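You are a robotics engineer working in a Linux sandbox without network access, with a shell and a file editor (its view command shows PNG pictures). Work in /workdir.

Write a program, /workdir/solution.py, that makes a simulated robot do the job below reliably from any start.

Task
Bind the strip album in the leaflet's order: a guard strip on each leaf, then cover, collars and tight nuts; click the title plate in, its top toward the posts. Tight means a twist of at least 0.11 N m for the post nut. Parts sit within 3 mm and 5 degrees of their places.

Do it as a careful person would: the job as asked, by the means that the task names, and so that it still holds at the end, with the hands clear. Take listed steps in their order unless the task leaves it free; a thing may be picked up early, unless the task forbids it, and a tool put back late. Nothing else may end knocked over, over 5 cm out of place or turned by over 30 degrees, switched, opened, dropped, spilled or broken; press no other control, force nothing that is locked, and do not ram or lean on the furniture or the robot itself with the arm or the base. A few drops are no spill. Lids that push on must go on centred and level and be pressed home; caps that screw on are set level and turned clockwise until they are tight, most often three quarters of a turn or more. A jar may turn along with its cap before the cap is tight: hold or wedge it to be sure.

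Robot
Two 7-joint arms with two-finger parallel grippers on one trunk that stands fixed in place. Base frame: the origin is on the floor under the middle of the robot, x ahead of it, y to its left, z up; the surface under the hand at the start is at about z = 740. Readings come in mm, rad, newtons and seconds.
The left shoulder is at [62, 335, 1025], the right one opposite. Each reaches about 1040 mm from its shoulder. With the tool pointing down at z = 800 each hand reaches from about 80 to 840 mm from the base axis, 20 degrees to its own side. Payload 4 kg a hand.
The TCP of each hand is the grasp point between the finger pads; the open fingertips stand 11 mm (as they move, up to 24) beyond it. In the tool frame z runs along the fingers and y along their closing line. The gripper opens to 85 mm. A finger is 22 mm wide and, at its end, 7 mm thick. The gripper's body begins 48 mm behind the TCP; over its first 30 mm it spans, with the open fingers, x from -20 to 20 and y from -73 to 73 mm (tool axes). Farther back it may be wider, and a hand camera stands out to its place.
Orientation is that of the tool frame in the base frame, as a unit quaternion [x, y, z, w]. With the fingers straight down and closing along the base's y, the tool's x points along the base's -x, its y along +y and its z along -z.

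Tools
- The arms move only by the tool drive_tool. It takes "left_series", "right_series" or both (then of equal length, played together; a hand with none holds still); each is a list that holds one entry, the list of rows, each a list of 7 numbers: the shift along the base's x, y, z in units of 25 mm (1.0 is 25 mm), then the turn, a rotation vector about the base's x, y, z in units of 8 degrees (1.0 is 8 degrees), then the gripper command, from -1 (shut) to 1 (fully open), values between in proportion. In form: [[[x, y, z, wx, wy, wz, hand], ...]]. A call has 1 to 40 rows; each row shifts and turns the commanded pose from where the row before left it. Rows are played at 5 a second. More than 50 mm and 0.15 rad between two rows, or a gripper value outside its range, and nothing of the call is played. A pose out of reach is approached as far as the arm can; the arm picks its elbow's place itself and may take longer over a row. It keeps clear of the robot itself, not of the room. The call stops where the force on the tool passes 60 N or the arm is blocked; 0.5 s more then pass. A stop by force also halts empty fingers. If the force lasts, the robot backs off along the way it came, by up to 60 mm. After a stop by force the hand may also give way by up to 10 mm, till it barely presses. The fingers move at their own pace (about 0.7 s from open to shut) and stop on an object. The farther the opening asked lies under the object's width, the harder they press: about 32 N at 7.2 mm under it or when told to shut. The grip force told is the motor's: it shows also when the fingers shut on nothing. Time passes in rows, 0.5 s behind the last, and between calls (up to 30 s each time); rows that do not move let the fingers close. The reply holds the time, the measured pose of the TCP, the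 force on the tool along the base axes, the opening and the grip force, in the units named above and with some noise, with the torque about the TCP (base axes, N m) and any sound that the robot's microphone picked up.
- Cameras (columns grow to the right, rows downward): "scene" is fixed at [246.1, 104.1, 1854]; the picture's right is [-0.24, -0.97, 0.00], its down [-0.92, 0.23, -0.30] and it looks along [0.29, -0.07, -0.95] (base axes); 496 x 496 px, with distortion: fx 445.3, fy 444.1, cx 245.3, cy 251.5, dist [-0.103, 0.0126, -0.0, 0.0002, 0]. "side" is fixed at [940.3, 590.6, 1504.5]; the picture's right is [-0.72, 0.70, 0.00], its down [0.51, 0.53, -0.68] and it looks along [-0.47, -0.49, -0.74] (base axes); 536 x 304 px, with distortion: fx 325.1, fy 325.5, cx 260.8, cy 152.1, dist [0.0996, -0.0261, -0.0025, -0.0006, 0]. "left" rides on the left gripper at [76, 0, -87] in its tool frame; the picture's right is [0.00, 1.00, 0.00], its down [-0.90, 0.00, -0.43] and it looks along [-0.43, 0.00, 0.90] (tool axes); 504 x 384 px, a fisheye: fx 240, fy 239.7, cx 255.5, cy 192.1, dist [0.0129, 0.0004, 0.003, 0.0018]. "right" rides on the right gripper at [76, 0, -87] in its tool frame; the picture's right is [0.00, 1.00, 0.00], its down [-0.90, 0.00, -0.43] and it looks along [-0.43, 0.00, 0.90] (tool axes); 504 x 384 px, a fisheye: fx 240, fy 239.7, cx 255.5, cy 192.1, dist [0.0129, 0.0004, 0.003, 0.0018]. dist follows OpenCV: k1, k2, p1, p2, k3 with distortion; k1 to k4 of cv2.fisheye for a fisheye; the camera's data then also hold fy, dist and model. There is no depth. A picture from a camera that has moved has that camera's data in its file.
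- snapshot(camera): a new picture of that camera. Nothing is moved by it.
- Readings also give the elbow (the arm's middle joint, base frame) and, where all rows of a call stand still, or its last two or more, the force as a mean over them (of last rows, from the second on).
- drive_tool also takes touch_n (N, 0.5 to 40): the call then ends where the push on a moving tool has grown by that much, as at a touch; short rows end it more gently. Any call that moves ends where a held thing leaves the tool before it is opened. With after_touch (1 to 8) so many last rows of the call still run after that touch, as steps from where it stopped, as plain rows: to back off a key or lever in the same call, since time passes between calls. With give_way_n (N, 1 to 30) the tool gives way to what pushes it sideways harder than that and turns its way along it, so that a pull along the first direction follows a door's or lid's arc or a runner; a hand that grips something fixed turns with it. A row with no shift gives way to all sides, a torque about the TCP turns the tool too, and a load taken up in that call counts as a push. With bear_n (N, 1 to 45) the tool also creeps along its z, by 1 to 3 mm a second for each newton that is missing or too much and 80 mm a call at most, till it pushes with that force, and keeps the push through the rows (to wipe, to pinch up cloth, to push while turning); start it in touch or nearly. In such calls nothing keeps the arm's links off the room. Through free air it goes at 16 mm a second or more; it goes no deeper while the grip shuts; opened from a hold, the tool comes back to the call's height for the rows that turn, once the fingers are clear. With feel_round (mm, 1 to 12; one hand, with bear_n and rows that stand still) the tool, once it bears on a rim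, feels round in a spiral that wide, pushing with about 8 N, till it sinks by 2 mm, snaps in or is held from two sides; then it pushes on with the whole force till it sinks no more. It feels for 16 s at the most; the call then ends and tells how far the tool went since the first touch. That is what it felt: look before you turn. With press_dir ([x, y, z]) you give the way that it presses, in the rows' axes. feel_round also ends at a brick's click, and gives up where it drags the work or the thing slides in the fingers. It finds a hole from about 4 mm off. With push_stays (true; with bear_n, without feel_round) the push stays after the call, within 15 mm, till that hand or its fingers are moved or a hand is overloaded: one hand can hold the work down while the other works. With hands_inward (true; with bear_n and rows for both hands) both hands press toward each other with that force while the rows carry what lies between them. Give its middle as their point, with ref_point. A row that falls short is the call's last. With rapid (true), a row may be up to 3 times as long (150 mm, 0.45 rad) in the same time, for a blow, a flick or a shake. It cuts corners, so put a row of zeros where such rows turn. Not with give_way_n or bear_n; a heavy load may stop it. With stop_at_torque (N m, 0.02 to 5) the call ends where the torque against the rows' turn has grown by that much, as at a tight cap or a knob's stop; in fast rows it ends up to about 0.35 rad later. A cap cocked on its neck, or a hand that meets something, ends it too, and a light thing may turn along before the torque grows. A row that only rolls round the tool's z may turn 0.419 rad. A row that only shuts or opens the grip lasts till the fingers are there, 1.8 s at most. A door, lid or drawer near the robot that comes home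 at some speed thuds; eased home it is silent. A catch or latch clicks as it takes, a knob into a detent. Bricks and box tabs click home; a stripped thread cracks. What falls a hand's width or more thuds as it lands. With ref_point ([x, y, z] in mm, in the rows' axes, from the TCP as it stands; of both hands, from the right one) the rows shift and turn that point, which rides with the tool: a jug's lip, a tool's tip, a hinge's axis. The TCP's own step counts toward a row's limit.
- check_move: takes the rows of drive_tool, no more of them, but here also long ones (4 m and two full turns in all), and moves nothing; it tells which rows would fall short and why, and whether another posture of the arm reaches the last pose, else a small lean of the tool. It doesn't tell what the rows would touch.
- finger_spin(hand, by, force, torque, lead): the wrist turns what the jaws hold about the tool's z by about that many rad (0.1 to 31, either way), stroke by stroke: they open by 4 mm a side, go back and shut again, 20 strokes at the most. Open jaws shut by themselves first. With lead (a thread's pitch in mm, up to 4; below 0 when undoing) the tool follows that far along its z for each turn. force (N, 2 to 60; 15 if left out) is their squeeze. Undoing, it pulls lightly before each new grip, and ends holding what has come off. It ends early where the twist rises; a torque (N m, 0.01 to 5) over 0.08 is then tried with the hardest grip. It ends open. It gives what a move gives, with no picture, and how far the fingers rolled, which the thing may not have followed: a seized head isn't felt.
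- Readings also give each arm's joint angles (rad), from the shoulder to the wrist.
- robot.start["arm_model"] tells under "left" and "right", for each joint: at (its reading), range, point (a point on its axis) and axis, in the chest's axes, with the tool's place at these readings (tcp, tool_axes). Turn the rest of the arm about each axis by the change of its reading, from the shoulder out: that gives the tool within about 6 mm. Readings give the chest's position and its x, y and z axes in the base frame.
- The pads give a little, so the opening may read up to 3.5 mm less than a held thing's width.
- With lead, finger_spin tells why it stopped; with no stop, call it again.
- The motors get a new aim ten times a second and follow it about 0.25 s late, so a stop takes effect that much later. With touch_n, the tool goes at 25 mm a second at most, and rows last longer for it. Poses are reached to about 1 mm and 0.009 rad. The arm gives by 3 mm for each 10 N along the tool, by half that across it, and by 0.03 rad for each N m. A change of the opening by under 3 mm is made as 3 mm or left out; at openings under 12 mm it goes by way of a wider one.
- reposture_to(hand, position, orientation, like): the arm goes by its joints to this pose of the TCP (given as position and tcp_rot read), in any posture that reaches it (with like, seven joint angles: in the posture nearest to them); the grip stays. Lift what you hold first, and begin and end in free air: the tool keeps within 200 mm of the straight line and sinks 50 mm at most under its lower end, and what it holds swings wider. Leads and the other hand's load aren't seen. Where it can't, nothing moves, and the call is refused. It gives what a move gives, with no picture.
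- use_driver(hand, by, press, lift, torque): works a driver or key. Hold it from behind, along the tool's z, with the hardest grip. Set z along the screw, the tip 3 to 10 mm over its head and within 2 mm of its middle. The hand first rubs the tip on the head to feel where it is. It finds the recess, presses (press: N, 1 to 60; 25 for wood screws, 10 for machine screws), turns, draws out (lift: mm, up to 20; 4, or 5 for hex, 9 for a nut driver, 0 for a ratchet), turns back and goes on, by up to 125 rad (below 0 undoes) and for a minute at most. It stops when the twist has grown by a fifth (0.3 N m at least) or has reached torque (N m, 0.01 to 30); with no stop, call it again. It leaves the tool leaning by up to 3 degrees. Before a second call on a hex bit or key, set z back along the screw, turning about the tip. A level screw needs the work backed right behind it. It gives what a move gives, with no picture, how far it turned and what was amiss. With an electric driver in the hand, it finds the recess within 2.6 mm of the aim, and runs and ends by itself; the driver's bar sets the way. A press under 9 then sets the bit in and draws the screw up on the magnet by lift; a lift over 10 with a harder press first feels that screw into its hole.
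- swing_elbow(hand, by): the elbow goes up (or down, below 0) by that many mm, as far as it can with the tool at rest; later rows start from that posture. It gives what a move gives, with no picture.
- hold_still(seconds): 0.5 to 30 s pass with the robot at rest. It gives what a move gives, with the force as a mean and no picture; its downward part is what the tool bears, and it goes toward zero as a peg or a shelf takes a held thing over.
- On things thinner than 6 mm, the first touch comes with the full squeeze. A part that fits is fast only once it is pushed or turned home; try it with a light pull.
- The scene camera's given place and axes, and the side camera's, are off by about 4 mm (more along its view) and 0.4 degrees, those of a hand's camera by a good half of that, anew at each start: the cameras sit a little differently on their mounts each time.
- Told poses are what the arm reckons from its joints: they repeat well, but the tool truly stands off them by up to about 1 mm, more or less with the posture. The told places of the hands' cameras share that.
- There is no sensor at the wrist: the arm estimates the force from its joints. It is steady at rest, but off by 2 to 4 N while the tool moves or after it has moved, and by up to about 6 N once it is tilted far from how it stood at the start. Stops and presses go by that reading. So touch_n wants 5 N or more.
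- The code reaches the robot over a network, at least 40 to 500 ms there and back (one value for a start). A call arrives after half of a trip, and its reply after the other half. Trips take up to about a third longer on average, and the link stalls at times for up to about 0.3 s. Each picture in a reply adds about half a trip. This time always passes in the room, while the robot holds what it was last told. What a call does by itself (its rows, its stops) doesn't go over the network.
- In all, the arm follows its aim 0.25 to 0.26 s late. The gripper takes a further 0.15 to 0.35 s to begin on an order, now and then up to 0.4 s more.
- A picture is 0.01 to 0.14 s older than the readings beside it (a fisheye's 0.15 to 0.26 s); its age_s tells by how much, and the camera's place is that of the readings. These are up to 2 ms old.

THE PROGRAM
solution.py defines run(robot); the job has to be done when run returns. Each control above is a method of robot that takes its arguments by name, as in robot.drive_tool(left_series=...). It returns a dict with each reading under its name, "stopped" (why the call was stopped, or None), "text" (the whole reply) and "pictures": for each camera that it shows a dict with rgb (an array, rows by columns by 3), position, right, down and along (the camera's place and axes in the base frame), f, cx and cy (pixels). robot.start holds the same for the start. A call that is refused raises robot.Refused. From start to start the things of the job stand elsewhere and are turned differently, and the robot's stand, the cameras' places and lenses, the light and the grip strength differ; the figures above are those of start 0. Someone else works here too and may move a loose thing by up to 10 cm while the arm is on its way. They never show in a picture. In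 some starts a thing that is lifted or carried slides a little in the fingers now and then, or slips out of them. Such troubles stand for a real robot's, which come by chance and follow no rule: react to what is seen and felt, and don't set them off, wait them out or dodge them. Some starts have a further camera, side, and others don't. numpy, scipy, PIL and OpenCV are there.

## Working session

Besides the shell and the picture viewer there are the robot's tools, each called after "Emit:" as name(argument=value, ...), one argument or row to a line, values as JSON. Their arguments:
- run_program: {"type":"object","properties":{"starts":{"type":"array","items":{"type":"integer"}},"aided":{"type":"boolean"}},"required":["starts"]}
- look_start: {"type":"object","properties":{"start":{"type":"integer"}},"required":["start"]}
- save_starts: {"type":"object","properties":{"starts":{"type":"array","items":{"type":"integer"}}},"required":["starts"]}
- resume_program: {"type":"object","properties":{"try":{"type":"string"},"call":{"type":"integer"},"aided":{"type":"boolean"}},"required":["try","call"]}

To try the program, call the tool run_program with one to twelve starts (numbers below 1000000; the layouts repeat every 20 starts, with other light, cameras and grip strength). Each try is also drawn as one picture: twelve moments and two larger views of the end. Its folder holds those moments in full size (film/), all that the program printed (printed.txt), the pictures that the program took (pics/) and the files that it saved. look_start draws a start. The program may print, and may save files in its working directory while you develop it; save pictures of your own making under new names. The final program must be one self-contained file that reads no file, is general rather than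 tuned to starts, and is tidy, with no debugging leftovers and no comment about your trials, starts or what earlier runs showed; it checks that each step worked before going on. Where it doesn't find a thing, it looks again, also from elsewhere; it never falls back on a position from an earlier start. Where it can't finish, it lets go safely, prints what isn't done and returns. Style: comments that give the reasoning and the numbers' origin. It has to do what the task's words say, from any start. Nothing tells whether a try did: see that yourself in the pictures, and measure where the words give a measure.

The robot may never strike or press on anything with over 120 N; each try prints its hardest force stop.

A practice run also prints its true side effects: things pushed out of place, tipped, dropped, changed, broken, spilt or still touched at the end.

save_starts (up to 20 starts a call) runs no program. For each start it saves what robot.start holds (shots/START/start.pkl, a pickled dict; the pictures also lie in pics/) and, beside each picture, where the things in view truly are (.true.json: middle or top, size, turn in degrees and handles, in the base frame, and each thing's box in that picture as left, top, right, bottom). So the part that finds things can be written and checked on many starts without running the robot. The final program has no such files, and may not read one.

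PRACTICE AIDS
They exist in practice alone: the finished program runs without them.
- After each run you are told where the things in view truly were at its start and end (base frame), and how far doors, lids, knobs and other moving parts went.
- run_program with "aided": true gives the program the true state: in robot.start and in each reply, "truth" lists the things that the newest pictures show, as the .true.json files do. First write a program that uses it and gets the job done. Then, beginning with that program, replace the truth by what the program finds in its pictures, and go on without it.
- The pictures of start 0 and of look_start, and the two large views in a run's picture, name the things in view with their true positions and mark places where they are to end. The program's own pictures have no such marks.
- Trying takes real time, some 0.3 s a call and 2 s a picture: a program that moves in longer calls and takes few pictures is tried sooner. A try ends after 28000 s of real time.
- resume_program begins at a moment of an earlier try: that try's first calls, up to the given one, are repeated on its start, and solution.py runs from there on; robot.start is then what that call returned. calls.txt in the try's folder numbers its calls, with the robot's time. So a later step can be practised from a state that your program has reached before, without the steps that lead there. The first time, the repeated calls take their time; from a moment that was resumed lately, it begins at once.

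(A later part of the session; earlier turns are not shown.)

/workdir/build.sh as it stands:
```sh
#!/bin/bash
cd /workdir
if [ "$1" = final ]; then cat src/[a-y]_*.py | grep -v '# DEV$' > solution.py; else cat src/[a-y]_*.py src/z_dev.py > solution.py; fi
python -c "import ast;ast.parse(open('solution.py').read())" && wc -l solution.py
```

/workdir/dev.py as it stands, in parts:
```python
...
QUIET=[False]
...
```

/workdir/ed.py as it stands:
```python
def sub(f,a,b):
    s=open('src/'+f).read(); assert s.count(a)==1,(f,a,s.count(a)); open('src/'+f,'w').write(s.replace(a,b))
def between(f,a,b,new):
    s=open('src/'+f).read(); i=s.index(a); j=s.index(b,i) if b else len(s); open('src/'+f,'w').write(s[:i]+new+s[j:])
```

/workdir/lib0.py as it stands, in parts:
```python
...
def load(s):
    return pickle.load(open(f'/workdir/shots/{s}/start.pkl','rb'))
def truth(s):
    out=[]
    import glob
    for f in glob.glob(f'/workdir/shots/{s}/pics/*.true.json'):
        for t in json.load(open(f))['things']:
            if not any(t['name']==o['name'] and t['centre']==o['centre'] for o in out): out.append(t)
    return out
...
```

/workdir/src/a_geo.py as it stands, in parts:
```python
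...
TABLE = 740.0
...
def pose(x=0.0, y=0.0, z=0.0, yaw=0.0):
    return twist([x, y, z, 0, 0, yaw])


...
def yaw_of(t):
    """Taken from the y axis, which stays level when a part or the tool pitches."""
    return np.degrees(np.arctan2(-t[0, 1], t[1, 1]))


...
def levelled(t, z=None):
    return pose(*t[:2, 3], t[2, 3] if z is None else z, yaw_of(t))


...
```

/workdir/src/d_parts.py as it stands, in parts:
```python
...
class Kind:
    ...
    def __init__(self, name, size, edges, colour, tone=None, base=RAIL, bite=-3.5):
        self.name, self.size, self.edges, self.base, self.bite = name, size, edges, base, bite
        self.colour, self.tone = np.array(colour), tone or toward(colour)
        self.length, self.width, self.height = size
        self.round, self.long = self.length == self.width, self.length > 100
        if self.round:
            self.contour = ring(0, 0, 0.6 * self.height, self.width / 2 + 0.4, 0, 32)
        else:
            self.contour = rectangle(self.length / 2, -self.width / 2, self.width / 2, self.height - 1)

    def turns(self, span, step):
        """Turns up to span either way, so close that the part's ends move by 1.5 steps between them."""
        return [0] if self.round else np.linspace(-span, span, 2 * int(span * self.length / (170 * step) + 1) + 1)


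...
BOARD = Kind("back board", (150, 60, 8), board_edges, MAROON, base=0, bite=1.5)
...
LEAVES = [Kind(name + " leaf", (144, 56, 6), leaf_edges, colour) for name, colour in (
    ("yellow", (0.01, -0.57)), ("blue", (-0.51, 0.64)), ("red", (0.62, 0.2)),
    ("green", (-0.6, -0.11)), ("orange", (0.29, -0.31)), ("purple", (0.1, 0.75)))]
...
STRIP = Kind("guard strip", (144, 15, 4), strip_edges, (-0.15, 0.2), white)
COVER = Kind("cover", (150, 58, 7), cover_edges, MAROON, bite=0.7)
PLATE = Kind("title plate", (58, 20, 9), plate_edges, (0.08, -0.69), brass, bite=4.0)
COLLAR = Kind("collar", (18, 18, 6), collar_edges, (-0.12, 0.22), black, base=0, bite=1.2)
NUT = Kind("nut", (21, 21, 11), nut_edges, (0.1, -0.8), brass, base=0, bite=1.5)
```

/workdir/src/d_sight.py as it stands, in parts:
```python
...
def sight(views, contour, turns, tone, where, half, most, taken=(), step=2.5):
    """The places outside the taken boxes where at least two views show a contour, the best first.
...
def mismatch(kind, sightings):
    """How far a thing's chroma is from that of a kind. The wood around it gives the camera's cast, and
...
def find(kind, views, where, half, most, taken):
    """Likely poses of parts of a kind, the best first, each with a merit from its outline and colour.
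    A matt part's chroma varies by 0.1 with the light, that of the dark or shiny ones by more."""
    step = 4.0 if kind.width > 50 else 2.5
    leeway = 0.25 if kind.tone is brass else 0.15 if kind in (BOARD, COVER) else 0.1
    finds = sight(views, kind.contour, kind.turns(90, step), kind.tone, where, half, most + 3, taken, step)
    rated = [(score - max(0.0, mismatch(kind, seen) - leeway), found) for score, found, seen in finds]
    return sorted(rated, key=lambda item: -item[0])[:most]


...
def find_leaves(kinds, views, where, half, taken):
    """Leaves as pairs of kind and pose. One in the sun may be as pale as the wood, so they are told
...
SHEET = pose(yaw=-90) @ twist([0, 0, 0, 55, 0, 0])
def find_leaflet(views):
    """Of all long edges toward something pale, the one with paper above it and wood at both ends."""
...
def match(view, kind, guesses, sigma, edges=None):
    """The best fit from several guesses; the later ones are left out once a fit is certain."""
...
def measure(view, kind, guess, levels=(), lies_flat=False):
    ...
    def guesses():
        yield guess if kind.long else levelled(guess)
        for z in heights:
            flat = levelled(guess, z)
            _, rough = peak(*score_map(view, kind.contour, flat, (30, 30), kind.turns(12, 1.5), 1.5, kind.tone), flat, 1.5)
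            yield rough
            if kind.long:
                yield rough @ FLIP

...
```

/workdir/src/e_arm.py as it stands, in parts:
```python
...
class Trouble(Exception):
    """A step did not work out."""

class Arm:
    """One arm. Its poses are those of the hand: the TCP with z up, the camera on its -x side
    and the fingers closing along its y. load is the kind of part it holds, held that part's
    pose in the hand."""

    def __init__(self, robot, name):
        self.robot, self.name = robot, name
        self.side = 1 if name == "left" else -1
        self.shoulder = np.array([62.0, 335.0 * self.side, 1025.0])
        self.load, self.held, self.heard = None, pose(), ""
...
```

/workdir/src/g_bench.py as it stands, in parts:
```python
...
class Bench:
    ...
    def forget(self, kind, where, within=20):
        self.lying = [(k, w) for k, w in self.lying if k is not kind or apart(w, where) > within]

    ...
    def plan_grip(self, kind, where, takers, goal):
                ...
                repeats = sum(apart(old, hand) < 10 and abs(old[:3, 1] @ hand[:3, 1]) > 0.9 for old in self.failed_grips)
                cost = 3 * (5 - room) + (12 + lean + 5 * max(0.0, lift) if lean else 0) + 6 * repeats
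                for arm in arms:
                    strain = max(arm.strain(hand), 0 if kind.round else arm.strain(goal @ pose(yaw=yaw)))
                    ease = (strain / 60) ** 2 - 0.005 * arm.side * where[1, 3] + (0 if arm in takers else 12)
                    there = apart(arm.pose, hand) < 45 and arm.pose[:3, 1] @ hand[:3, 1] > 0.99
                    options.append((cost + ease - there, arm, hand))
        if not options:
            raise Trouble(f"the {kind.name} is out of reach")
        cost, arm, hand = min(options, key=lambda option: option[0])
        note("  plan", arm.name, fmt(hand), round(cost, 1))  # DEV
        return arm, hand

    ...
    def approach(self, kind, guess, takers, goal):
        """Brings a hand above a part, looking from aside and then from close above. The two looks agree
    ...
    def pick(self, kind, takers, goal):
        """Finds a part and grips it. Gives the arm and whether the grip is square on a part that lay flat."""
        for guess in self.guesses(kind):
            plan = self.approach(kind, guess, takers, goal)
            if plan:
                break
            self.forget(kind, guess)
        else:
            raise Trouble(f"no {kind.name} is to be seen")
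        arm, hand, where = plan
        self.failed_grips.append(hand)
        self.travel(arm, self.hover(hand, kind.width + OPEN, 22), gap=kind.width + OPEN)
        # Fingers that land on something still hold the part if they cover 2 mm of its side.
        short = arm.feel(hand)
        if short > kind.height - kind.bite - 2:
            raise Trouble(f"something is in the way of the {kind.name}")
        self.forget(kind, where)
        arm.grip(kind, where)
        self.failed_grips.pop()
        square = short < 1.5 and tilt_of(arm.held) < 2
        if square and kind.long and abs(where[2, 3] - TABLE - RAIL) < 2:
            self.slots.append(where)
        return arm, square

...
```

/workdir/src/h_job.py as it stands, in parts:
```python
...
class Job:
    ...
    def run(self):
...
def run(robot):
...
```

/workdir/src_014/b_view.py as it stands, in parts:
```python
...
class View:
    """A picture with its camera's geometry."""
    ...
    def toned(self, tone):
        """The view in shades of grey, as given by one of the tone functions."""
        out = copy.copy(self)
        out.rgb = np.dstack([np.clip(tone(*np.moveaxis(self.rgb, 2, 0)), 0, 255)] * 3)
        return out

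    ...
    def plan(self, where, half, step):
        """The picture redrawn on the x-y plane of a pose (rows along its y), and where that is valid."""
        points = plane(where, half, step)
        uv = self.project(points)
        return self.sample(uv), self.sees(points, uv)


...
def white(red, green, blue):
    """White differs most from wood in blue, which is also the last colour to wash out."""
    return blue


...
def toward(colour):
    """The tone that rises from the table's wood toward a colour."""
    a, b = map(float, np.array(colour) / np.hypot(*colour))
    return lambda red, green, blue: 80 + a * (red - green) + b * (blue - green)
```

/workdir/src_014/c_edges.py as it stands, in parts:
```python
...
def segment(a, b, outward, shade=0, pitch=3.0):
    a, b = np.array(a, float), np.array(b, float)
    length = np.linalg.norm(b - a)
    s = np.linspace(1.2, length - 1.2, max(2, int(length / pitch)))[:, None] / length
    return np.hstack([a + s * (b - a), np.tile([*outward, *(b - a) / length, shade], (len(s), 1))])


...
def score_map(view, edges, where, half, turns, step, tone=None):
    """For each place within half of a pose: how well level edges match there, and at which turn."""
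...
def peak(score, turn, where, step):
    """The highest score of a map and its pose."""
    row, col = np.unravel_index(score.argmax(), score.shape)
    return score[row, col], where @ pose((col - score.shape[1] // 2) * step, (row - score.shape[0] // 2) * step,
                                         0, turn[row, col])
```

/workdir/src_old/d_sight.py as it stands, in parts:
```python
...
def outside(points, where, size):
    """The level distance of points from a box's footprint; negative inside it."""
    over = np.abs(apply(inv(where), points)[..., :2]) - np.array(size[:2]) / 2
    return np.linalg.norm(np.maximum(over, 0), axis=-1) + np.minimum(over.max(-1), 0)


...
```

View /workdir/v/a.png

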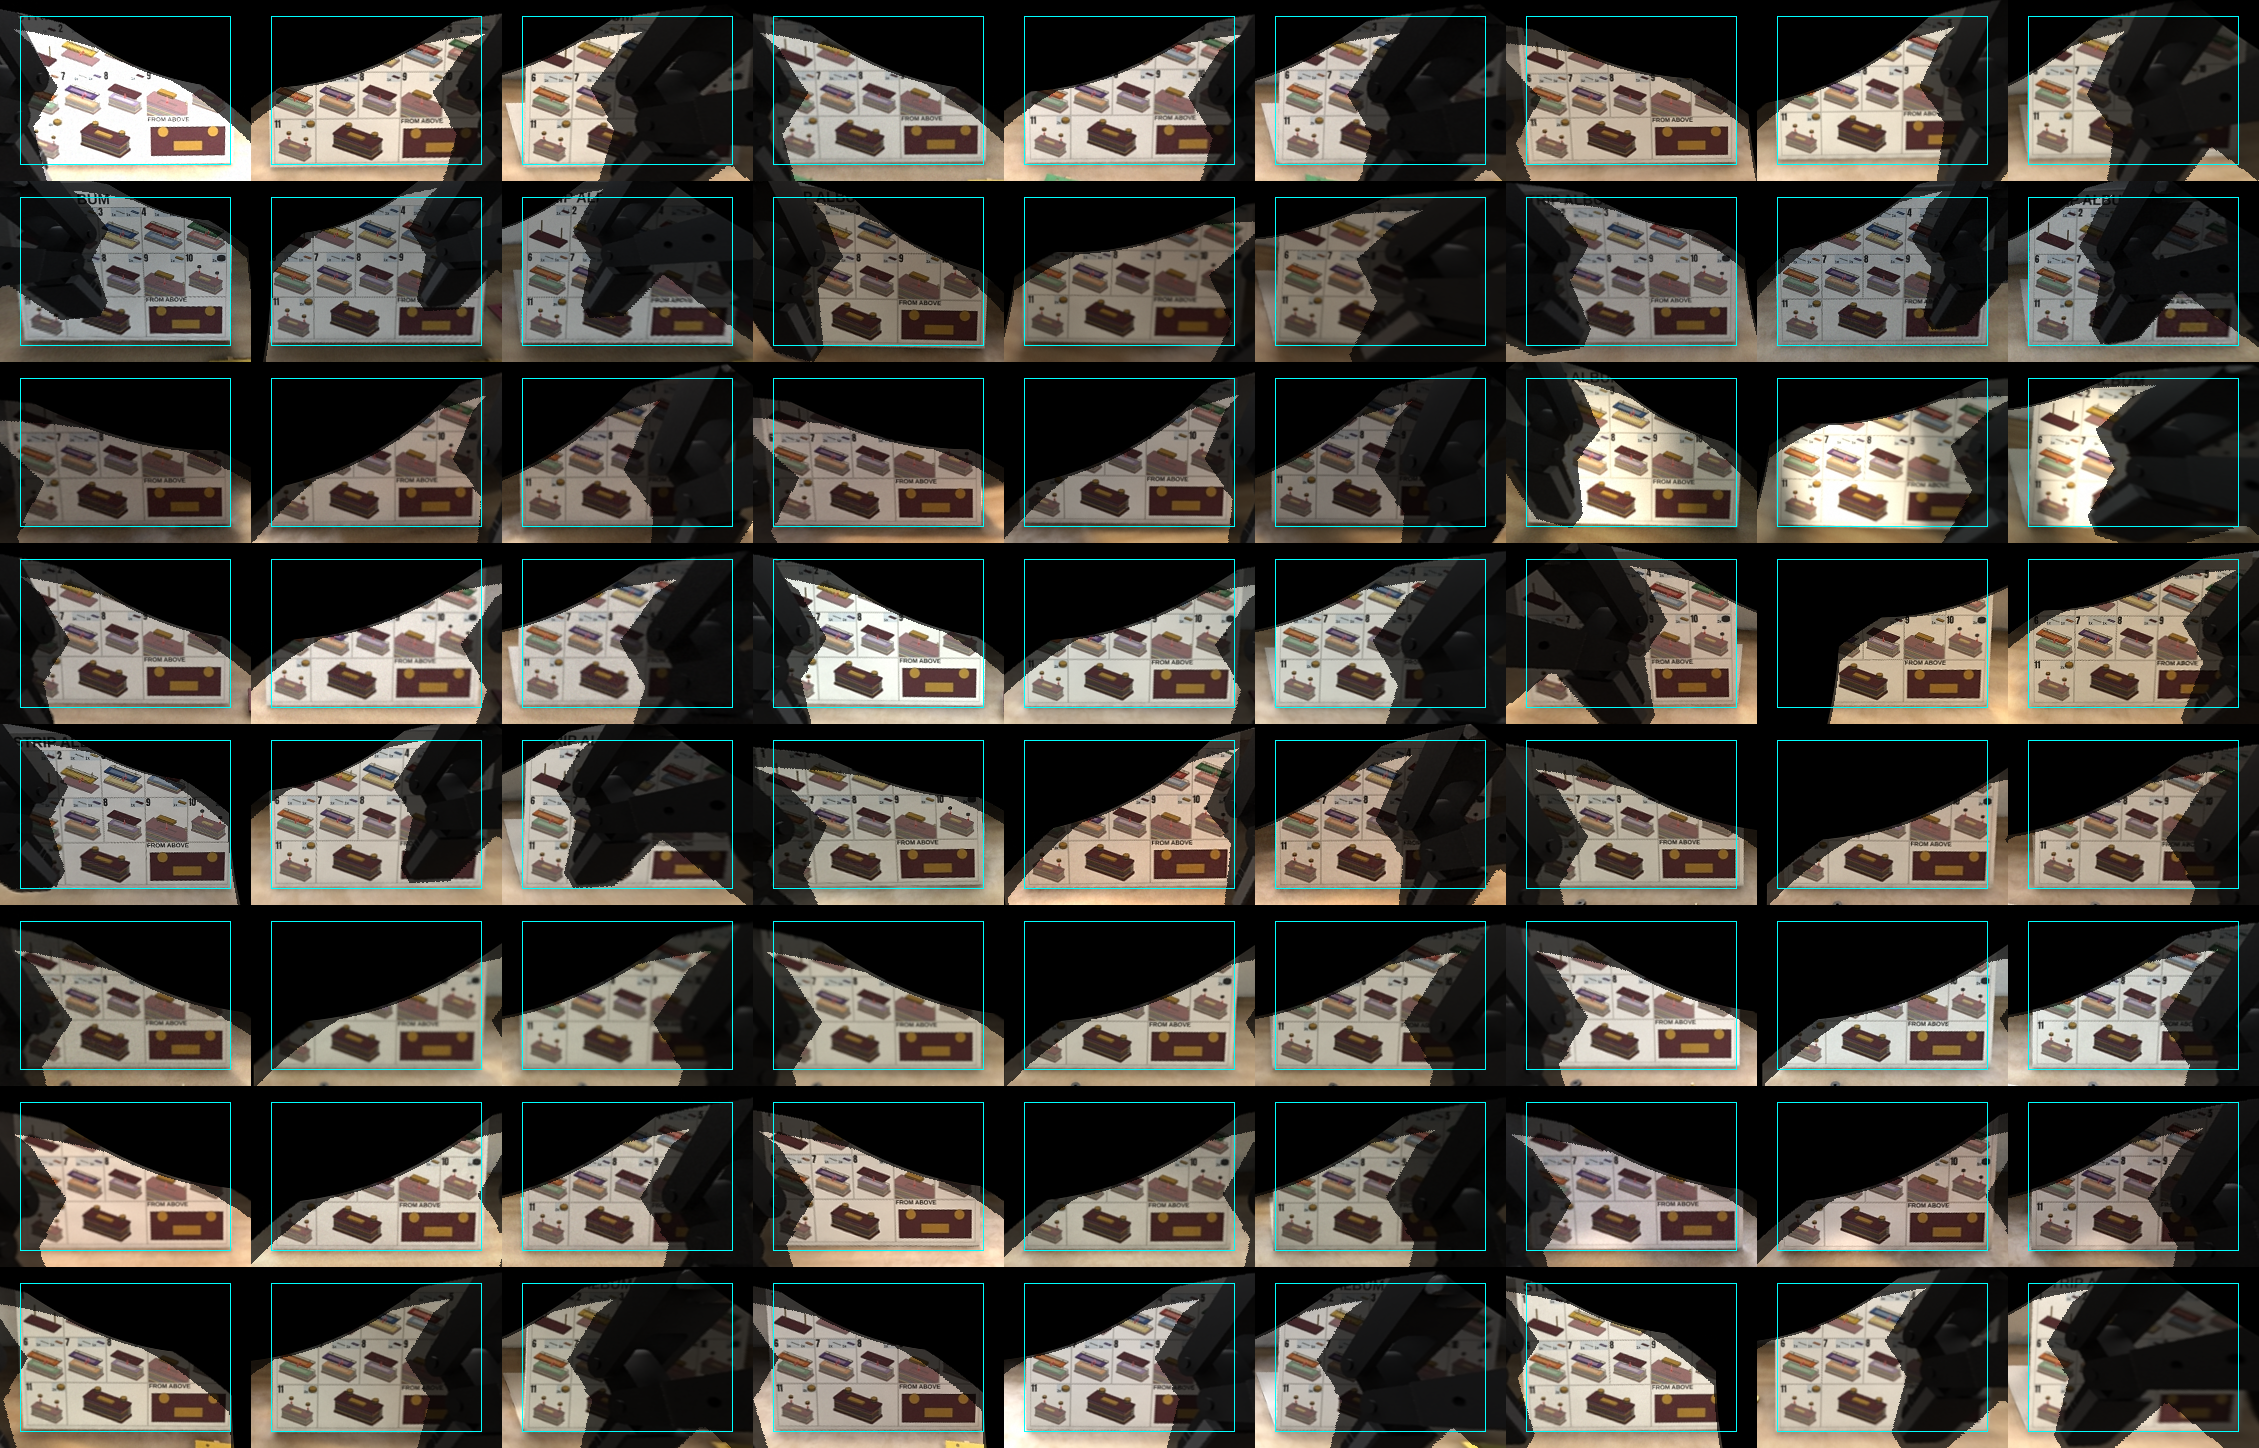

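```bash
cd /workdir && cat ed.py && python - <<'E'
from ed import *
between('src/d_sight.py','def find_leaflet(views):','# ---------------------------------------------------------------- measuring from close up','''def find_leaflet(views):
    """Of all long edges on the table, the one that has a slope above it whose print shows alike in
    the hands' views. Where along the edge they agree also tells where the sheet's middle is."""
    def agreement(foot):
        plans = (grey.plan(foot @ SHEET @ pose(0, 130, 5), (480, 96), 6) for grey in greys)
        marks = [(np.tanh((image - cv2.blur(image, (9, 1)))[..., 0] / 15), valid) for image, valid in plans]
        alike = sum((a * b - 0.2 * (a * a + b * b)) * (u & v) for (a, u), (b, v) in itertools.combinations(marks, 2))
        along = np.convolve(alike.sum(0), np.ones(69), "same")
        return along.max(), foot @ pose(0, 480 - 6 * along.argmax())

    greys = [view.toned(lambda red, green, blue: cv2.GaussianBlur(green, (0, 0), 1.5))
             for view in views if view.hand is not None]
    edge = segment((0, -212, 1), (0, 212, 1), (-1, 0, 0))
    feet = [foot for tone in (paper, None) for _, foot, _ in sight(
        views, edge, np.arange(-36, 37, 1.5), tone, pose(720, 0, TABLE), (220, 240), 12, step=4)]
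    _, rough = max(map(agreement, feet), key=lambda found: found[0])
    return sight(views, edge, np.arange(-6, 7, 1.5), paper, rough, (32, 12), 1, step=4)[0][1]


''')
E
grep -n "def find_leaflet" -A24 src/d_sight.py | tail -8
cat > t42.py <<'E'
from dev import *
from multiprocessing import Pool
def mk(d):
    v=View.__new__(View); v.__dict__=dict(d,rgb=d['rgb'].astype(np.float32)); return v
S=pickle.load(open('SURV.pkl','rb'))
def one(run):
    V=[mk(d) for d in S[run][0]]; QUIET[0]=True
    lf=find_leaflet(V); taken=[(lf@pose(145),(300,430))]
    F=find_leaves(LEAVES,V,pose(570,0,750),(330,510),taken); taken+=[(w,k.size) for k,w in F]
    for K,n in ((BOARD,1),(COVER,1),(STRIP,6)):
        f=find(K,V,pose(570,0,740+K.base),(330,510),n+2,taken); taken+=[(w,K.size) for m,w in f[:n] if m>0.5]
    return run,taken
cv2.setNumThreads(1)
with Pool(2) as p: T=dict(p.map(one,sorted(S)))
pickle.dump(T,open('TAKEN.pkl','wb')); print({r:len(t) for r,t in T.items()})
E
OMP_NUM_THREADS=1 python t42.py
```

```text
def sub(f,a,b):
    s=open('src/'+f).read(); assert s.count(a)==1,(f,a,s.count(a)); open('src/'+f,'w').write(s.replace(a,b))
def between(f,a,b,new):
    s=open('src/'+f).read(); i=s.index(a); j=s.index(b,i) if b else len(s); open('src/'+f,'w').write(s[:i]+new+s[j:])
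114-    note("leaflet", sorted((round(float(merit(c)), 2) for c in candidates), reverse=True)[:3])  # DEV
115-    return max(candidates, key=merit)[1]
116-
117-
118-# ---------------------------------------------------------------- measuring from close up
119-# A model on its part has a support of 0.7 to 1; turned end for end, or on another thing, it has less.
120-FOUND, CERTAIN = 0.68, 0.87
121-
{'013_start0': 15, '014_start1': 15, '014_start10': 15, '014_start12': 15, '014_start15': 15, '014_start18': 15, '014_start2': 15, '014_start3': 15, '014_start4': 15, '014_start5': 15, '014_start6': 15, '014_start7': 15, '014_start8': 15, '020_start109': 15, '020_start112': 15, '020_start116': 15, '020_start146': 15, '020_start148': 13, '020_start152': 15, '020_start155': 15, '020_start171': 15, '020_start172': 15, '020_start175': 15, '020_start176': 15}Traceback (most recent call last):
  File "<stdin>", line 2, in <module>
  File "/workdir/ed.py", line 4, in between
    s=open('src/'+f).read(); i=s.index(a); j=s.index(b,i) if b else len(s); open('src/'+f,'w').write(s[:i]+new+s[j:])
      ~~~~^^^^^^^^^^
FileNotFoundError: [Errno 2] No such file or directory: 'src/src/d_sight.py'
```

```bash
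cd /workdir && python - <<'E'
from ed import *
between('d_sight.py','def find_leaflet(views):','# ---------------------------------------------------------------- measuring from close up','''def find_leaflet(views):
    """Of all long edges on the table, the one that has a slope above it whose print shows alike in
    the hands' views. Where along the edge they agree also tells where the sheet's middle is."""
    def agreement(foot):
        plans = (grey.plan(foot @ SHEET @ pose(0, 130, 5), (480, 96), 6) for grey in greys)
        marks = [(np.tanh((image - cv2.blur(image, (9, 1)))[..., 0] / 15), valid) for image, valid in plans]
        alike = sum((a * b - 0.2 * (a * a + b * b)) * (u & v) for (a, u), (b, v) in itertools.combinations(marks, 2))
        along = np.convolve(alike.sum(0), np.ones(69), "same")
        return along.max(), foot @ pose(0, 480 - 6 * along.argmax())

    greys = [view.toned(lambda red, green, blue: cv2.GaussianBlur(green, (0, 0), 1.5))
             for view in views if view.hand is not None]
    edge = segment((0, -212, 1), (0, 212, 1), (-1, 0, 0))
    feet = [foot for tone in (paper, None) for _, foot, _ in sight(
        views, edge, np.arange(-36, 37, 1.5), tone, pose(720, 0, TABLE), (220, 240), 12, step=4)]
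    _, rough = max(map(agreement, feet), key=lambda found: found[0])
    return sight(views, edge, np.arange(-6, 7, 1.5), paper, rough, (32, 12), 1, step=4)[0][1]


''')
E
sed -i "s/with Pool(2) as p: T=dict(p.map(one,sorted(S)))/T=pickle.load(open('TAKEN.pkl','rb'))\nwith Pool(2) as p: T.update(p.map(one,[r for r in S if r not in T or r[9:] in sys.argv]))/" t42.py; OMP_NUM_THREADS=1 python t42.py 148 109 4 18
cat > t43.py <<'E'
from dev import *
from multiprocessing import Pool
def mk(d):
    v=View.__new__(View); v.__dict__=dict(d,rgb=d['rgb'].astype(np.float32)); return v
S=pickle.load(open('SURV.pkl','rb')); T=pickle.load(open('TAKEN.pkl','rb'))
def one(run):
    V=[mk(d) for d in S[run][0]]; QUIET[0]=True; out=run[9:]; K=PLATE
    cov=[t for k in sorted(map(int,os.listdir('shots'))) if k%20==int(run[9:])%20 for t in truth(k) if t['name']=='album cover'][0]['centre']
    res=[]
    for nm,tone in (('br',brass),('wh',white),('no',None)):
        out+='\n   '+nm
        for sc,w,seen in sight(V,K.contour,K.turns(90,2.5),tone,pose(570,0,750),(330,510),4,T[run]):
            sup=sorted([match(v,K,[p],[3,3,1,0,0,4]).support for v,p in seen]+[0,0])[::-1]
            mm=mismatch(K,seen)
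            out+=' | %.2f m%.2f s%.2f %.2f (%.0f,%.0f,%.0f) d%.0f'%(sc,mm,sup[0],sup[1],*w[:2,3],yaw_of(w),np.hypot(*(w[:2,3]-cov[:2])))
            res.append((nm,sc,mm,sup[:2],w))
    return out,run,res
cv2.setNumThreads(1); A={}
with Pool(2) as p:
    for o,r,res in p.imap(one,sorted([r for r in S if len(sys.argv)<2 or r[:3] in sys.argv or r[9:] in sys.argv],key=lambda r:int(r[9:])%20)): print(o,flush=True); A[r]=res
pickle.dump(A,open('PL.pkl','wb'))
E
OMP_NUM_THREADS=1 python t43.py 8 148 12 112 152 172 171 116 175 109 
```

```text
{'013_start0': 15, '014_start1': 15, '014_start10': 15, '014_start12': 15, '014_start15': 15, '014_start18': 15, '014_start2': 15, '014_start3': 15, '014_start4': 15, '014_start5': 15, '014_start6': 15, '014_start7': 15, '014_start8': 15, '020_start109': 15, '020_start112': 15, '020_start116': 15, '020_start146': 15, '020_start148': 15, '020_start152': 15, '020_start155': 15, '020_start171': 15, '020_start172': 15, '020_start175': 15, '020_start176': 15}
8
   br | 0.66 m0.09 s0.72 0.72 (588,-60,21) d297 | 0.63 m0.18 s1.00 0.97 (690,-290,83) d82 | 0.61 m0.60 s0.83 0.83 (535,152,-90) d505 | 0.59 m0.66 s0.83 0.74 (545,232,83) d572
   wh | 0.83 m0.20 s1.00 0.81 (695,-282,83) d78 | 0.62 m0.36 s0.91 0.84 (458,328,7) d696 | 0.61 m0.38 s0.88 0.81 (590,345,7) d663 | 0.61 m0.67 s0.90 0.74 (552,-138,-83) d269
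   no | 0.71 m0.14 s1.00 0.97 (695,-282,83) d78 | 0.65 m0.65 s0.98 0.81 (532,190,-90) d539 | 0.64 m0.61 s0.88 0.86 (618,200,-90) d517 | 0.62 m0.57 s0.79 0.66 (745,-238,76) d62
148
   br | 0.61 m0.15 s0.81 0.00 (585,-60,21) d299 | 0.61 m0.58 s0.98 0.91 (542,182,83) d528 | 0.57 m0.17 s1.00 0.89 (685,-288,83) d87 | 0.54 m0.37 s0.66 0.00 (542,235,83) d576
   wh | 0.81 m0.01 s1.00 0.84 (690,-285,83) d82 | 0.63 m0.43 s0.74 0.69 (550,-135,-83) d272 | 0.58 m0.38 s0.83 0.52 (502,335,7) d683 | 0.57 m0.29 s0.67 0.62 (478,465,7) d813
   no | 0.68 m0.53 s0.91 0.90 (532,188,-90) d537 | 0.67 m0.51 s0.86 0.74 (615,182,-90) d501 | 0.63 m0.57 s0.91 0.50 (612,425,-83) d736 | 0.62 m0.01 s1.00 0.86 (692,-282,83) d80
109
   br | 0.90 m0.18 s0.98 0.90 (465,-278,76) d84 | 0.70 m0.59 s0.83 0.78 (585,182,-7) d482 | 0.66 m0.14 s0.86 0.71 (568,-180,7) d120 | 0.63 m0.65 s1.00 0.90 (462,248,83) d552
   wh | 0.62 m0.36 s0.83 0.74 (350,402,-0) d727 | 0.59 m0.36 s0.84 0.74 (392,402,-0) d717 | 0.58 m0.43 s0.76 0.59 (852,-80,-21) d376 | 0.58 m0.63 s0.95 0.79 (422,332,7) d642
   no | 0.68 m0.48 s0.76 0.66 (520,465,-90) d763 | 0.68 m0.50 s0.90 0.78 (475,472,-90) d774 | 0.67 m0.52 s0.97 0.79 (432,465,-90) d771 | 0.65 m0.63 s0.97 0.90 (540,262,-90) d561
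171
   br | 0.89 m0.25 s1.00 0.95 (385,-335,76) d85 | 0.62 m0.50 s0.76 0.66 (488,268,83) d628 | 0.62 m0.62 s0.86 0.86 (485,220,-90) d580 | 0.57 m0.61 s0.71 0.62 (482,170,-90) d530
   wh | 0.67 m0.45 s0.83 0.81 (488,332,-7) d693 | 0.66 m0.39 s0.83 0.79 (620,322,-0) d700 | 0.64 m0.47 s0.91 0.84 (532,330,-0) d693 | 0.61 m0.42 s0.83 0.78 (575,325,-7) d694
   no | 0.70 m0.52 s0.93 0.79 (480,-145,-90) d215 | 0.70 m0.61 s0.84 0.81 (565,-158,-90) d225 | 0.67 m0.53 s0.83 0.55 (618,382,-90) d758 | 0.66 m0.54 s0.83 0.81 (660,380,-90) d765
12
   br | 0.65 m0.64 s0.97 0.83 (585,145,-90) d562 | 0.58 m0.21 s1.00 0.86 (700,-375,-83) d88 | 0.57 m0.66 s0.97 0.83 (585,202,-90) d616 | 0.57 m0.62 s0.71 0.66 (585,98,-90) d518
   wh | 0.85 m0.11 s0.98 0.95 (702,-392,-83) d87 | 0.66 m0.06 s0.90 0.88 (548,322,69) d742 | 0.62 m0.47 s0.81 0.76 (545,90,-14) d528 | 0.61 m0.65 s0.83 0.72 (645,278,-14) d672
   no | 0.67 m0.66 s0.93 0.84 (575,175,-90) d594 | 0.67 m0.14 s1.00 0.98 (702,-392,-83) d87 | 0.67 m0.67 s0.86 0.71 (660,175,-90) d569 | 0.64 m0.64 s0.84 0.76 (565,-218,-90) d275
112
   br | 0.63 m0.61 s0.83 0.83 (585,132,-90) d550 | 0.59 m0.63 s1.00 0.83 (585,205,-90) d618 | 0.56 m0.63 s0.83 0.79 (618,348,76) d746 | 0.56 m0.03 s0.84 0.00 (702,-390,-83) d86
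   wh | 0.90 m0.10 s0.97 0.83 (705,-395,-83) d85 | 0.70 m0.55 s0.93 0.91 (638,-198,-83) d236 | 0.62 m0.60 s0.90 0.76 (560,302,-14) d719 | 0.59 m0.50 s0.93 0.50 (602,292,-14) d697
   no | 0.77 m0.07 s0.97 0.83 (705,-395,-83) d85 | 0.67 m0.64 s0.91 0.91 (578,175,-90) d593 | 0.66 m0.64 s0.86 0.76 (662,172,-90) d566 | 0.66 m0.55 s0.91 0.88 (638,-200,-90) d234
152
   br | 0.66 m0.40 s1.00 1.00 (698,-390,-76) d91 | 0.62 m0.60 s0.97 0.74 (588,188,-90) d601 | 0.61 m0.62 s0.83 0.81 (585,130,-90) d548 | 0.61 m0.66 s0.88 0.74 (712,90,-7) d475
   wh | 0.84 m0.17 s1.00 0.97 (705,-392,-83) d84 | 0.65 m0.45 s0.67 0.66 (822,-115,-90) d266 | 0.64 m0.29 s0.90 0.69 (585,382,-7) d788 | 0.61 m0.17 s0.88 0.76 (562,362,69) d775
   no | 0.71 m0.66 s1.00 0.98 (582,160,-90) d577 | 0.69 m0.62 s0.81 0.79 (665,165,-90) d558 | 0.68 m0.17 s1.00 0.97 (705,-392,-83) d84 | 0.65 m0.67 s0.79 0.79 (640,-198,-90) d234
172
   br | 0.59 m0.57 s0.97 0.93 (585,148,-90) d564 | 0.57 m0.51 s1.00 0.83 (585,202,-90) d616 | 0.55 m0.62 s0.71 0.67 (585,100,-90) d520 | 0.54 m0.14 s0.90 0.78 (690,-280,21) d139
   wh | 0.88 m0.01 s0.98 0.95 (705,-395,-83) d85 | 0.66 m0.49 s0.98 0.91 (638,-198,-83) d236 | 0.63 m0.49 s0.83 0.69 (545,88,-7) d526 | 0.62 m0.45 s0.86 0.69 (728,270,-14) d652
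   no | 0.69 m0.01 s0.98 0.95 (705,-395,-83) d85 | 0.68 m0.54 s0.98 0.95 (578,172,-90) d590 | 0.67 m0.50 s0.86 0.83 (660,172,-90) d566 | 0.66 m0.51 s0.95 0.93 (640,-200,-90) d232
175
   br | 0.90 m0.05 s0.91 0.84 (510,-392,-55) d86 | 0.73 m0.15 s0.88 0.83 (700,-62,7) d306 | 0.61 m0.63 s0.84 0.78 (552,250,-83) d595 | 0.61 m0.62 s0.90 0.90 (560,175,-83) d519
   wh | 0.65 m0.64 s0.81 0.74 (522,135,7) d483 | 0.59 m0.69 s0.84 0.78 (672,330,-0) d680 | 0.59 m0.59 s0.81 0.74 (808,-40,-90) d379 | 0.58 m0.69 s0.81 0.74 (630,332,-7) d678
   no | 0.65 m0.68 s0.88 0.84 (660,-150,-90) d209 | 0.63 m0.70 s0.90 0.84 (635,225,-83) d572 | 0.62 m0.64 s1.00 0.91 (812,388,-90) d767 | 0.62 m0.68 s0.95 0.91 (555,200,-83) d545
116
   br | 0.87 m0.11 s0.97 0.93 (532,-442,76) d83 | 0.64 m0.13 s0.93 0.75 (678,-188,-0) d279 | 0.64 m0.60 s0.81 0.79 (510,135,-90) d603 | 0.61 m0.66 s0.95 0.88 (510,88,-90) d556
   wh | 0.61 m0.58 s0.81 0.62 (598,225,-0) d684 | 0.60 m0.51 s0.88 0.74 (468,28,-7) d508 | 0.59 m0.13 s0.83 0.50 (445,360,69) d836 | 0.58 m0.09 s0.88 0.83 (578,332,-69) d792
   no | 0.68 m0.65 s1.00 0.95 (500,105,-90) d575 | 0.66 m0.61 s0.84 0.83 (628,302,-90) d762 | 0.65 m0.62 s0.91 0.83 (595,288,-90) d747 | 0.65 m0.71 s0.95 0.84 (585,105,-90) d565
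```

```bash
cd /workdir && python - <<'E'
from ed import *
sub('d_parts.py','''        self.colour, self.tone = np.array(colour), tone or toward(colour)
''','''        self.colour, self.tone = np.array(colour), tone or toward(colour)
        # Glare turns brass and the warm colours white.
        self.tones = [self.tone, white] if colour[1] < -0.2 else [self.tone]
''')
sub('d_sight.py','''    finds = sight(views, kind.contour, kind.turns(90, step), kind.tone, where, half, most + 3, taken, step)
    rated = [(score - max(0.0, mismatch(kind, seen) - leeway), found) for score, found, seen in finds]
    return sorted(rated, key=lambda item: -item[0])[:most]
''','''    rated = [(score - max(0.0, mismatch(kind, seen) - leeway), found) for tone in kind.tones for score, found, seen
             in sight(views, kind.contour, kind.turns(90, step), tone, where, half, most + 3, taken, step)]
    finds = []
    for merit, found in sorted(rated, key=lambda item: -item[0]):
        if all(outside(found[:3, 3], better, kind.size[:2]) > 0.6 * kind.width for _, better in finds):
            finds.append((merit, found))
    return finds[:most]
''')
sub('d_sight.py','''        for z in heights:
            flat = levelled(guess, z)
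            _, rough = peak(*score_map(view, kind.contour, flat, (30, 30), kind.turns(12, 1.5), 1.5, kind.tone), flat, 1.5)
''','''        for z, tone in itertools.product(heights, kind.tones):
            flat = levelled(guess, z)
            _, rough = peak(*score_map(view, kind.contour, flat, (30, 30), kind.turns(12, 1.5), 1.5, tone), flat, 1.5)
''')
E
cat > t44.py <<'E'
from dev import *
from multiprocessing import Pool
def mk(d):
    v=View.__new__(View); v.__dict__=dict(d,rgb=d['rgb'].astype(np.float32)); return v
S=pickle.load(open('SURV.pkl','rb')); T=pickle.load(open('TAKEN.pkl','rb'))
def one(run):
    V=[mk(d) for d in S[run][0]]; QUIET[0]=True; out=run[9:]; taken=list(T[run])
    for K,n in ((PLATE,1),(COLLAR,2),(NUT,2)):
        f=find(K,V,pose(570,0,740+K.base),(330,510),n+2,taken); taken+=[(w,K.size) for m,w in f[:n] if m>0.5]
        out+=' | '+K.name.split()[-1][:2]+''.join(' %.2f(%.0f,%.0f)'%(m,*w[:2,3]) for m,w in f[max(0,n-2):n+1])
    return out
cv2.setNumThreads(1)
with Pool(2) as p:
    for o in p.imap(one,sorted([r for r in S if len(sys.argv)<2 or r[:3] in sys.argv or r[9:] in sys.argv],key=lambda r:int(r[9:])%20)): print(o,flush=True)
E
OMP_NUM_THREADS=1 python t44.py
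```

```text
0 | pl 0.91(412,-375) 0.62(472,-225) | co 0.94(675,175) 0.92(680,-138) 0.61(390,-375) | nu 0.87(462,-85) 0.71(670,248) 0.69(608,312)
1 | pl 0.90(420,-438) 0.55(680,-182) | co 0.95(352,280) 0.93(640,-25) 0.55(565,-218) | nu 0.94(385,-32) 0.80(588,380) 0.80(450,380)
2 | pl 0.89(475,-392) 0.74(562,378) | co 0.96(465,2) 0.95(448,282) 0.58(552,-108) | nu 0.92(420,20) 0.73(602,245) 0.69(580,392)
3 | pl 0.92(530,-335) 0.76(522,-130) | co 0.94(270,-308) 0.91(292,-180) 0.47(390,-242) | nu 0.96(412,0) 0.95(382,-48) 0.70(302,298)
4 | pl 0.89(562,-345) 0.40(480,330) | co 0.95(372,45) 0.91(622,32) 0.53(388,-110) | nu 0.93(432,82) 0.89(612,-60) 0.69(580,-340)
5 | pl 0.91(448,-352) 0.72(455,-60) | co 0.93(382,12) 0.44(430,-352) 0.43(422,-120) | nu 0.95(385,-285) 0.89(545,145) 0.71(438,-385)
6 | pl 0.78(665,-315) 0.63(642,-82) | co 0.95(585,-265) 0.94(435,200) 0.57(715,-332) | nu 0.94(405,122) 0.93(458,40) 0.68(710,448)
146 | pl 0.88(662,-312) 0.69(640,-82) | co 0.95(432,202) 0.95(582,-265) 0.63(638,-338) | nu 0.94(402,125) 0.94(455,40) 0.66(708,450)
7 | pl 0.89(495,-395) 0.73(560,-88) | co 0.91(402,28) 0.91(572,80) 0.59(442,332) | nu 0.94(325,-38) 0.94(562,10) 0.80(562,345)
8 | pl 0.83(695,-282) 0.66(588,-60) | co 0.95(412,2) 0.92(580,100) 0.53(680,-278) | nu 0.87(680,-105) 0.79(620,368) 0.75(745,348)
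148 | pl 0.81(690,-285) 0.61(585,-60) | co 0.95(418,2) 0.94(585,98) 0.52(675,-282) | nu 0.80(735,342) 0.80(865,-190) 0.80(662,370)
109 | pl 0.90(465,-278) 0.66(568,-180) | co 0.93(328,152) 0.92(355,35) 0.87(495,-480) | nu 0.91(350,105) 0.67(560,88) 0.54(402,-490)
10 | pl 0.90(390,-328) 0.69(512,-212) | co 0.95(308,-10) 0.93(265,-175) 0.50(370,-118) | nu 0.82(555,45) 0.78(578,345) 0.70(240,478)
171 | pl 0.89(385,-335) 0.55(490,362) | co 0.95(538,92) 0.94(615,80) 0.54(580,-100) | nu 0.78(538,15) 0.77(692,-228) 0.67(375,-370)
12 | pl 0.85(702,-392) 0.66(548,322) | co 0.95(470,58) 0.89(775,165) 0.78(465,78) | nu 0.86(510,15) 0.83(550,58) 0.74(588,302)
112 | pl 0.90(705,-395) 0.59(655,310) | co 0.95(465,62) 0.90(782,160) 0.58(658,-258) | nu 0.90(515,2) 0.84(552,55) 0.80(720,268)
152 | pl 0.84(705,-392) 0.61(562,362) | co 0.95(470,65) 0.91(782,162) 0.79(472,45) | nu 0.88(518,12) 0.83(552,70) 0.69(770,265)
172 | pl 0.88(705,-395) 0.58(548,318) | co 0.95(465,60) 0.92(778,160) 0.53(658,-252) | nu 0.87(518,0) 0.84(552,52) 0.74(762,255)
15 | pl 0.90(512,-388) 0.57(615,358) | co 0.95(455,-252) 0.93(728,-5) 0.55(552,-360) | nu 0.80(702,342) 0.75(660,352) 0.73(612,350)
155 | pl 0.90(510,-388) 0.62(702,355) | co 0.96(452,-252) 0.91(728,-8) 0.57(678,-180) | nu 0.84(702,348) 0.80(660,352) 0.80(615,358)
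175 | pl 0.90(510,-392) 0.73(700,-62) | co 0.95(452,-258) 0.94(730,-12) 0.59(620,-62) | nu 0.85(762,-245) 0.79(728,62) 0.60(738,-70)
116 | pl 0.87(532,-442) 0.64(678,-188) | co 0.96(422,-165) 0.95(505,-110) 0.60(518,-440) | nu 0.89(492,-52) 0.83(728,232) 0.81(628,238)
176 | pl 0.89(528,-440) 0.60(675,-182) | co 0.96(420,-162) 0.96(502,-108) 0.60(630,-308) | nu 0.86(490,-42) 0.77(725,218) 0.75(610,370)
18 | pl 0.88(410,-462) 0.71(602,-188) | co 0.95(410,-125) 0.95(305,28) 0.67(445,330) | nu 0.86(445,328) 0.86(490,335) 0.83(535,345)
```

```bash
cd /workdir && python - <<'E'
from ed import *
sub('d_parts.py','''        # Glare turns brass and the warm colours white.
        self.tones = [self.tone, white] if colour[1] < -0.2 else [self.tone]
        self.length, self.width, self.height = size
        self.round, self.long = self.length == self.width, self.length > 100
''','''        self.length, self.width, self.height = size
        self.round, self.long = self.length == self.width, self.length > 100
        # Glare turns a flat face of brass or of a warm colour white.
        self.tones = [self.tone, white] if colour[1] < -0.2 and not self.round else [self.tone]
''')
E
OMP_NUM_THREADS=1 python t44.py | sed 's/| pl.*| nu/nu/'
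```

```text
0 nu 0.87(462,-85) 0.71(670,248) 0.65(595,-252)
1 nu 0.94(385,-32) 0.78(670,198) 0.58(670,-338)
2 nu 0.92(420,20) 0.73(602,245) 0.64(578,-235)
3 nu 0.96(412,0) 0.95(382,-48) 0.67(528,-370)
4 nu 0.93(432,82) 0.89(612,-60) 0.69(580,-340)
5 nu 0.95(385,-285) 0.89(545,145) 0.71(438,-385)
6 nu 0.94(405,122) 0.93(458,40) 0.54(668,-342)
146 nu 0.94(402,125) 0.94(455,40) 0.61(682,-305)
7 nu 0.94(325,-38) 0.94(562,10) 0.68(555,-88)
8 nu 0.87(680,-105) 0.75(745,348) 0.64(575,-62)
148 nu 0.80(735,342) 0.80(865,-190) 0.79(670,-105)
109 nu 0.91(350,105) 0.67(560,88) 0.54(402,-490)
10 nu 0.82(555,45) 0.78(578,345) 0.65(498,-215)
171 nu 0.78(538,15) 0.77(692,-228) 0.67(375,-370)
12 nu 0.86(510,15) 0.83(550,58) 0.66(695,-360)
112 nu 0.90(515,2) 0.84(552,55) 0.30(585,198)
152 nu 0.88(518,12) 0.83(552,70) 0.45(588,200)
172 nu 0.87(518,0) 0.84(552,52) 0.61(672,-282)
15 nu 0.71(728,58) 0.66(760,-245) 0.65(490,-380)
155 nu 0.71(730,58) 0.66(758,-235) 0.66(735,-65)
175 nu 0.85(762,-245) 0.79(728,62) 0.60(738,-70)
116 nu 0.89(492,-52) 0.83(728,232) 0.33(510,130)
176 nu 0.86(490,-42) 0.77(725,218) 0.49(505,68)
18 nu 0.79(580,-72) 0.78(760,175) 0.40(420,130)
```

```bash
cd /workdir && python - <<'E'
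from ed import *
sub('e_arm.py','''class Arm:
''','''class OutOfReach(Trouble):
    """No hand can get at a place."""


class Arm:
''')
sub('g_bench.py','''            raise Trouble(f"the {kind.name} is out of reach")''','''            raise OutOfReach''')
sub('g_bench.py','''            plan = self.approach(kind, guess, takers, goal)
            if plan:
                break
            self.forget(kind, guess)
        else:
            raise Trouble(f"no {kind.name} is to be seen")''','''            with suppress(OutOfReach):
                plan = self.approach(kind, guess, takers, goal)
                if plan:
                    break
            self.forget(kind, guess)
        else:
            raise Trouble(f"no {kind.name} is to be seen within reach")''')
E
./build.sh
```

```text
1697 solution.py
```

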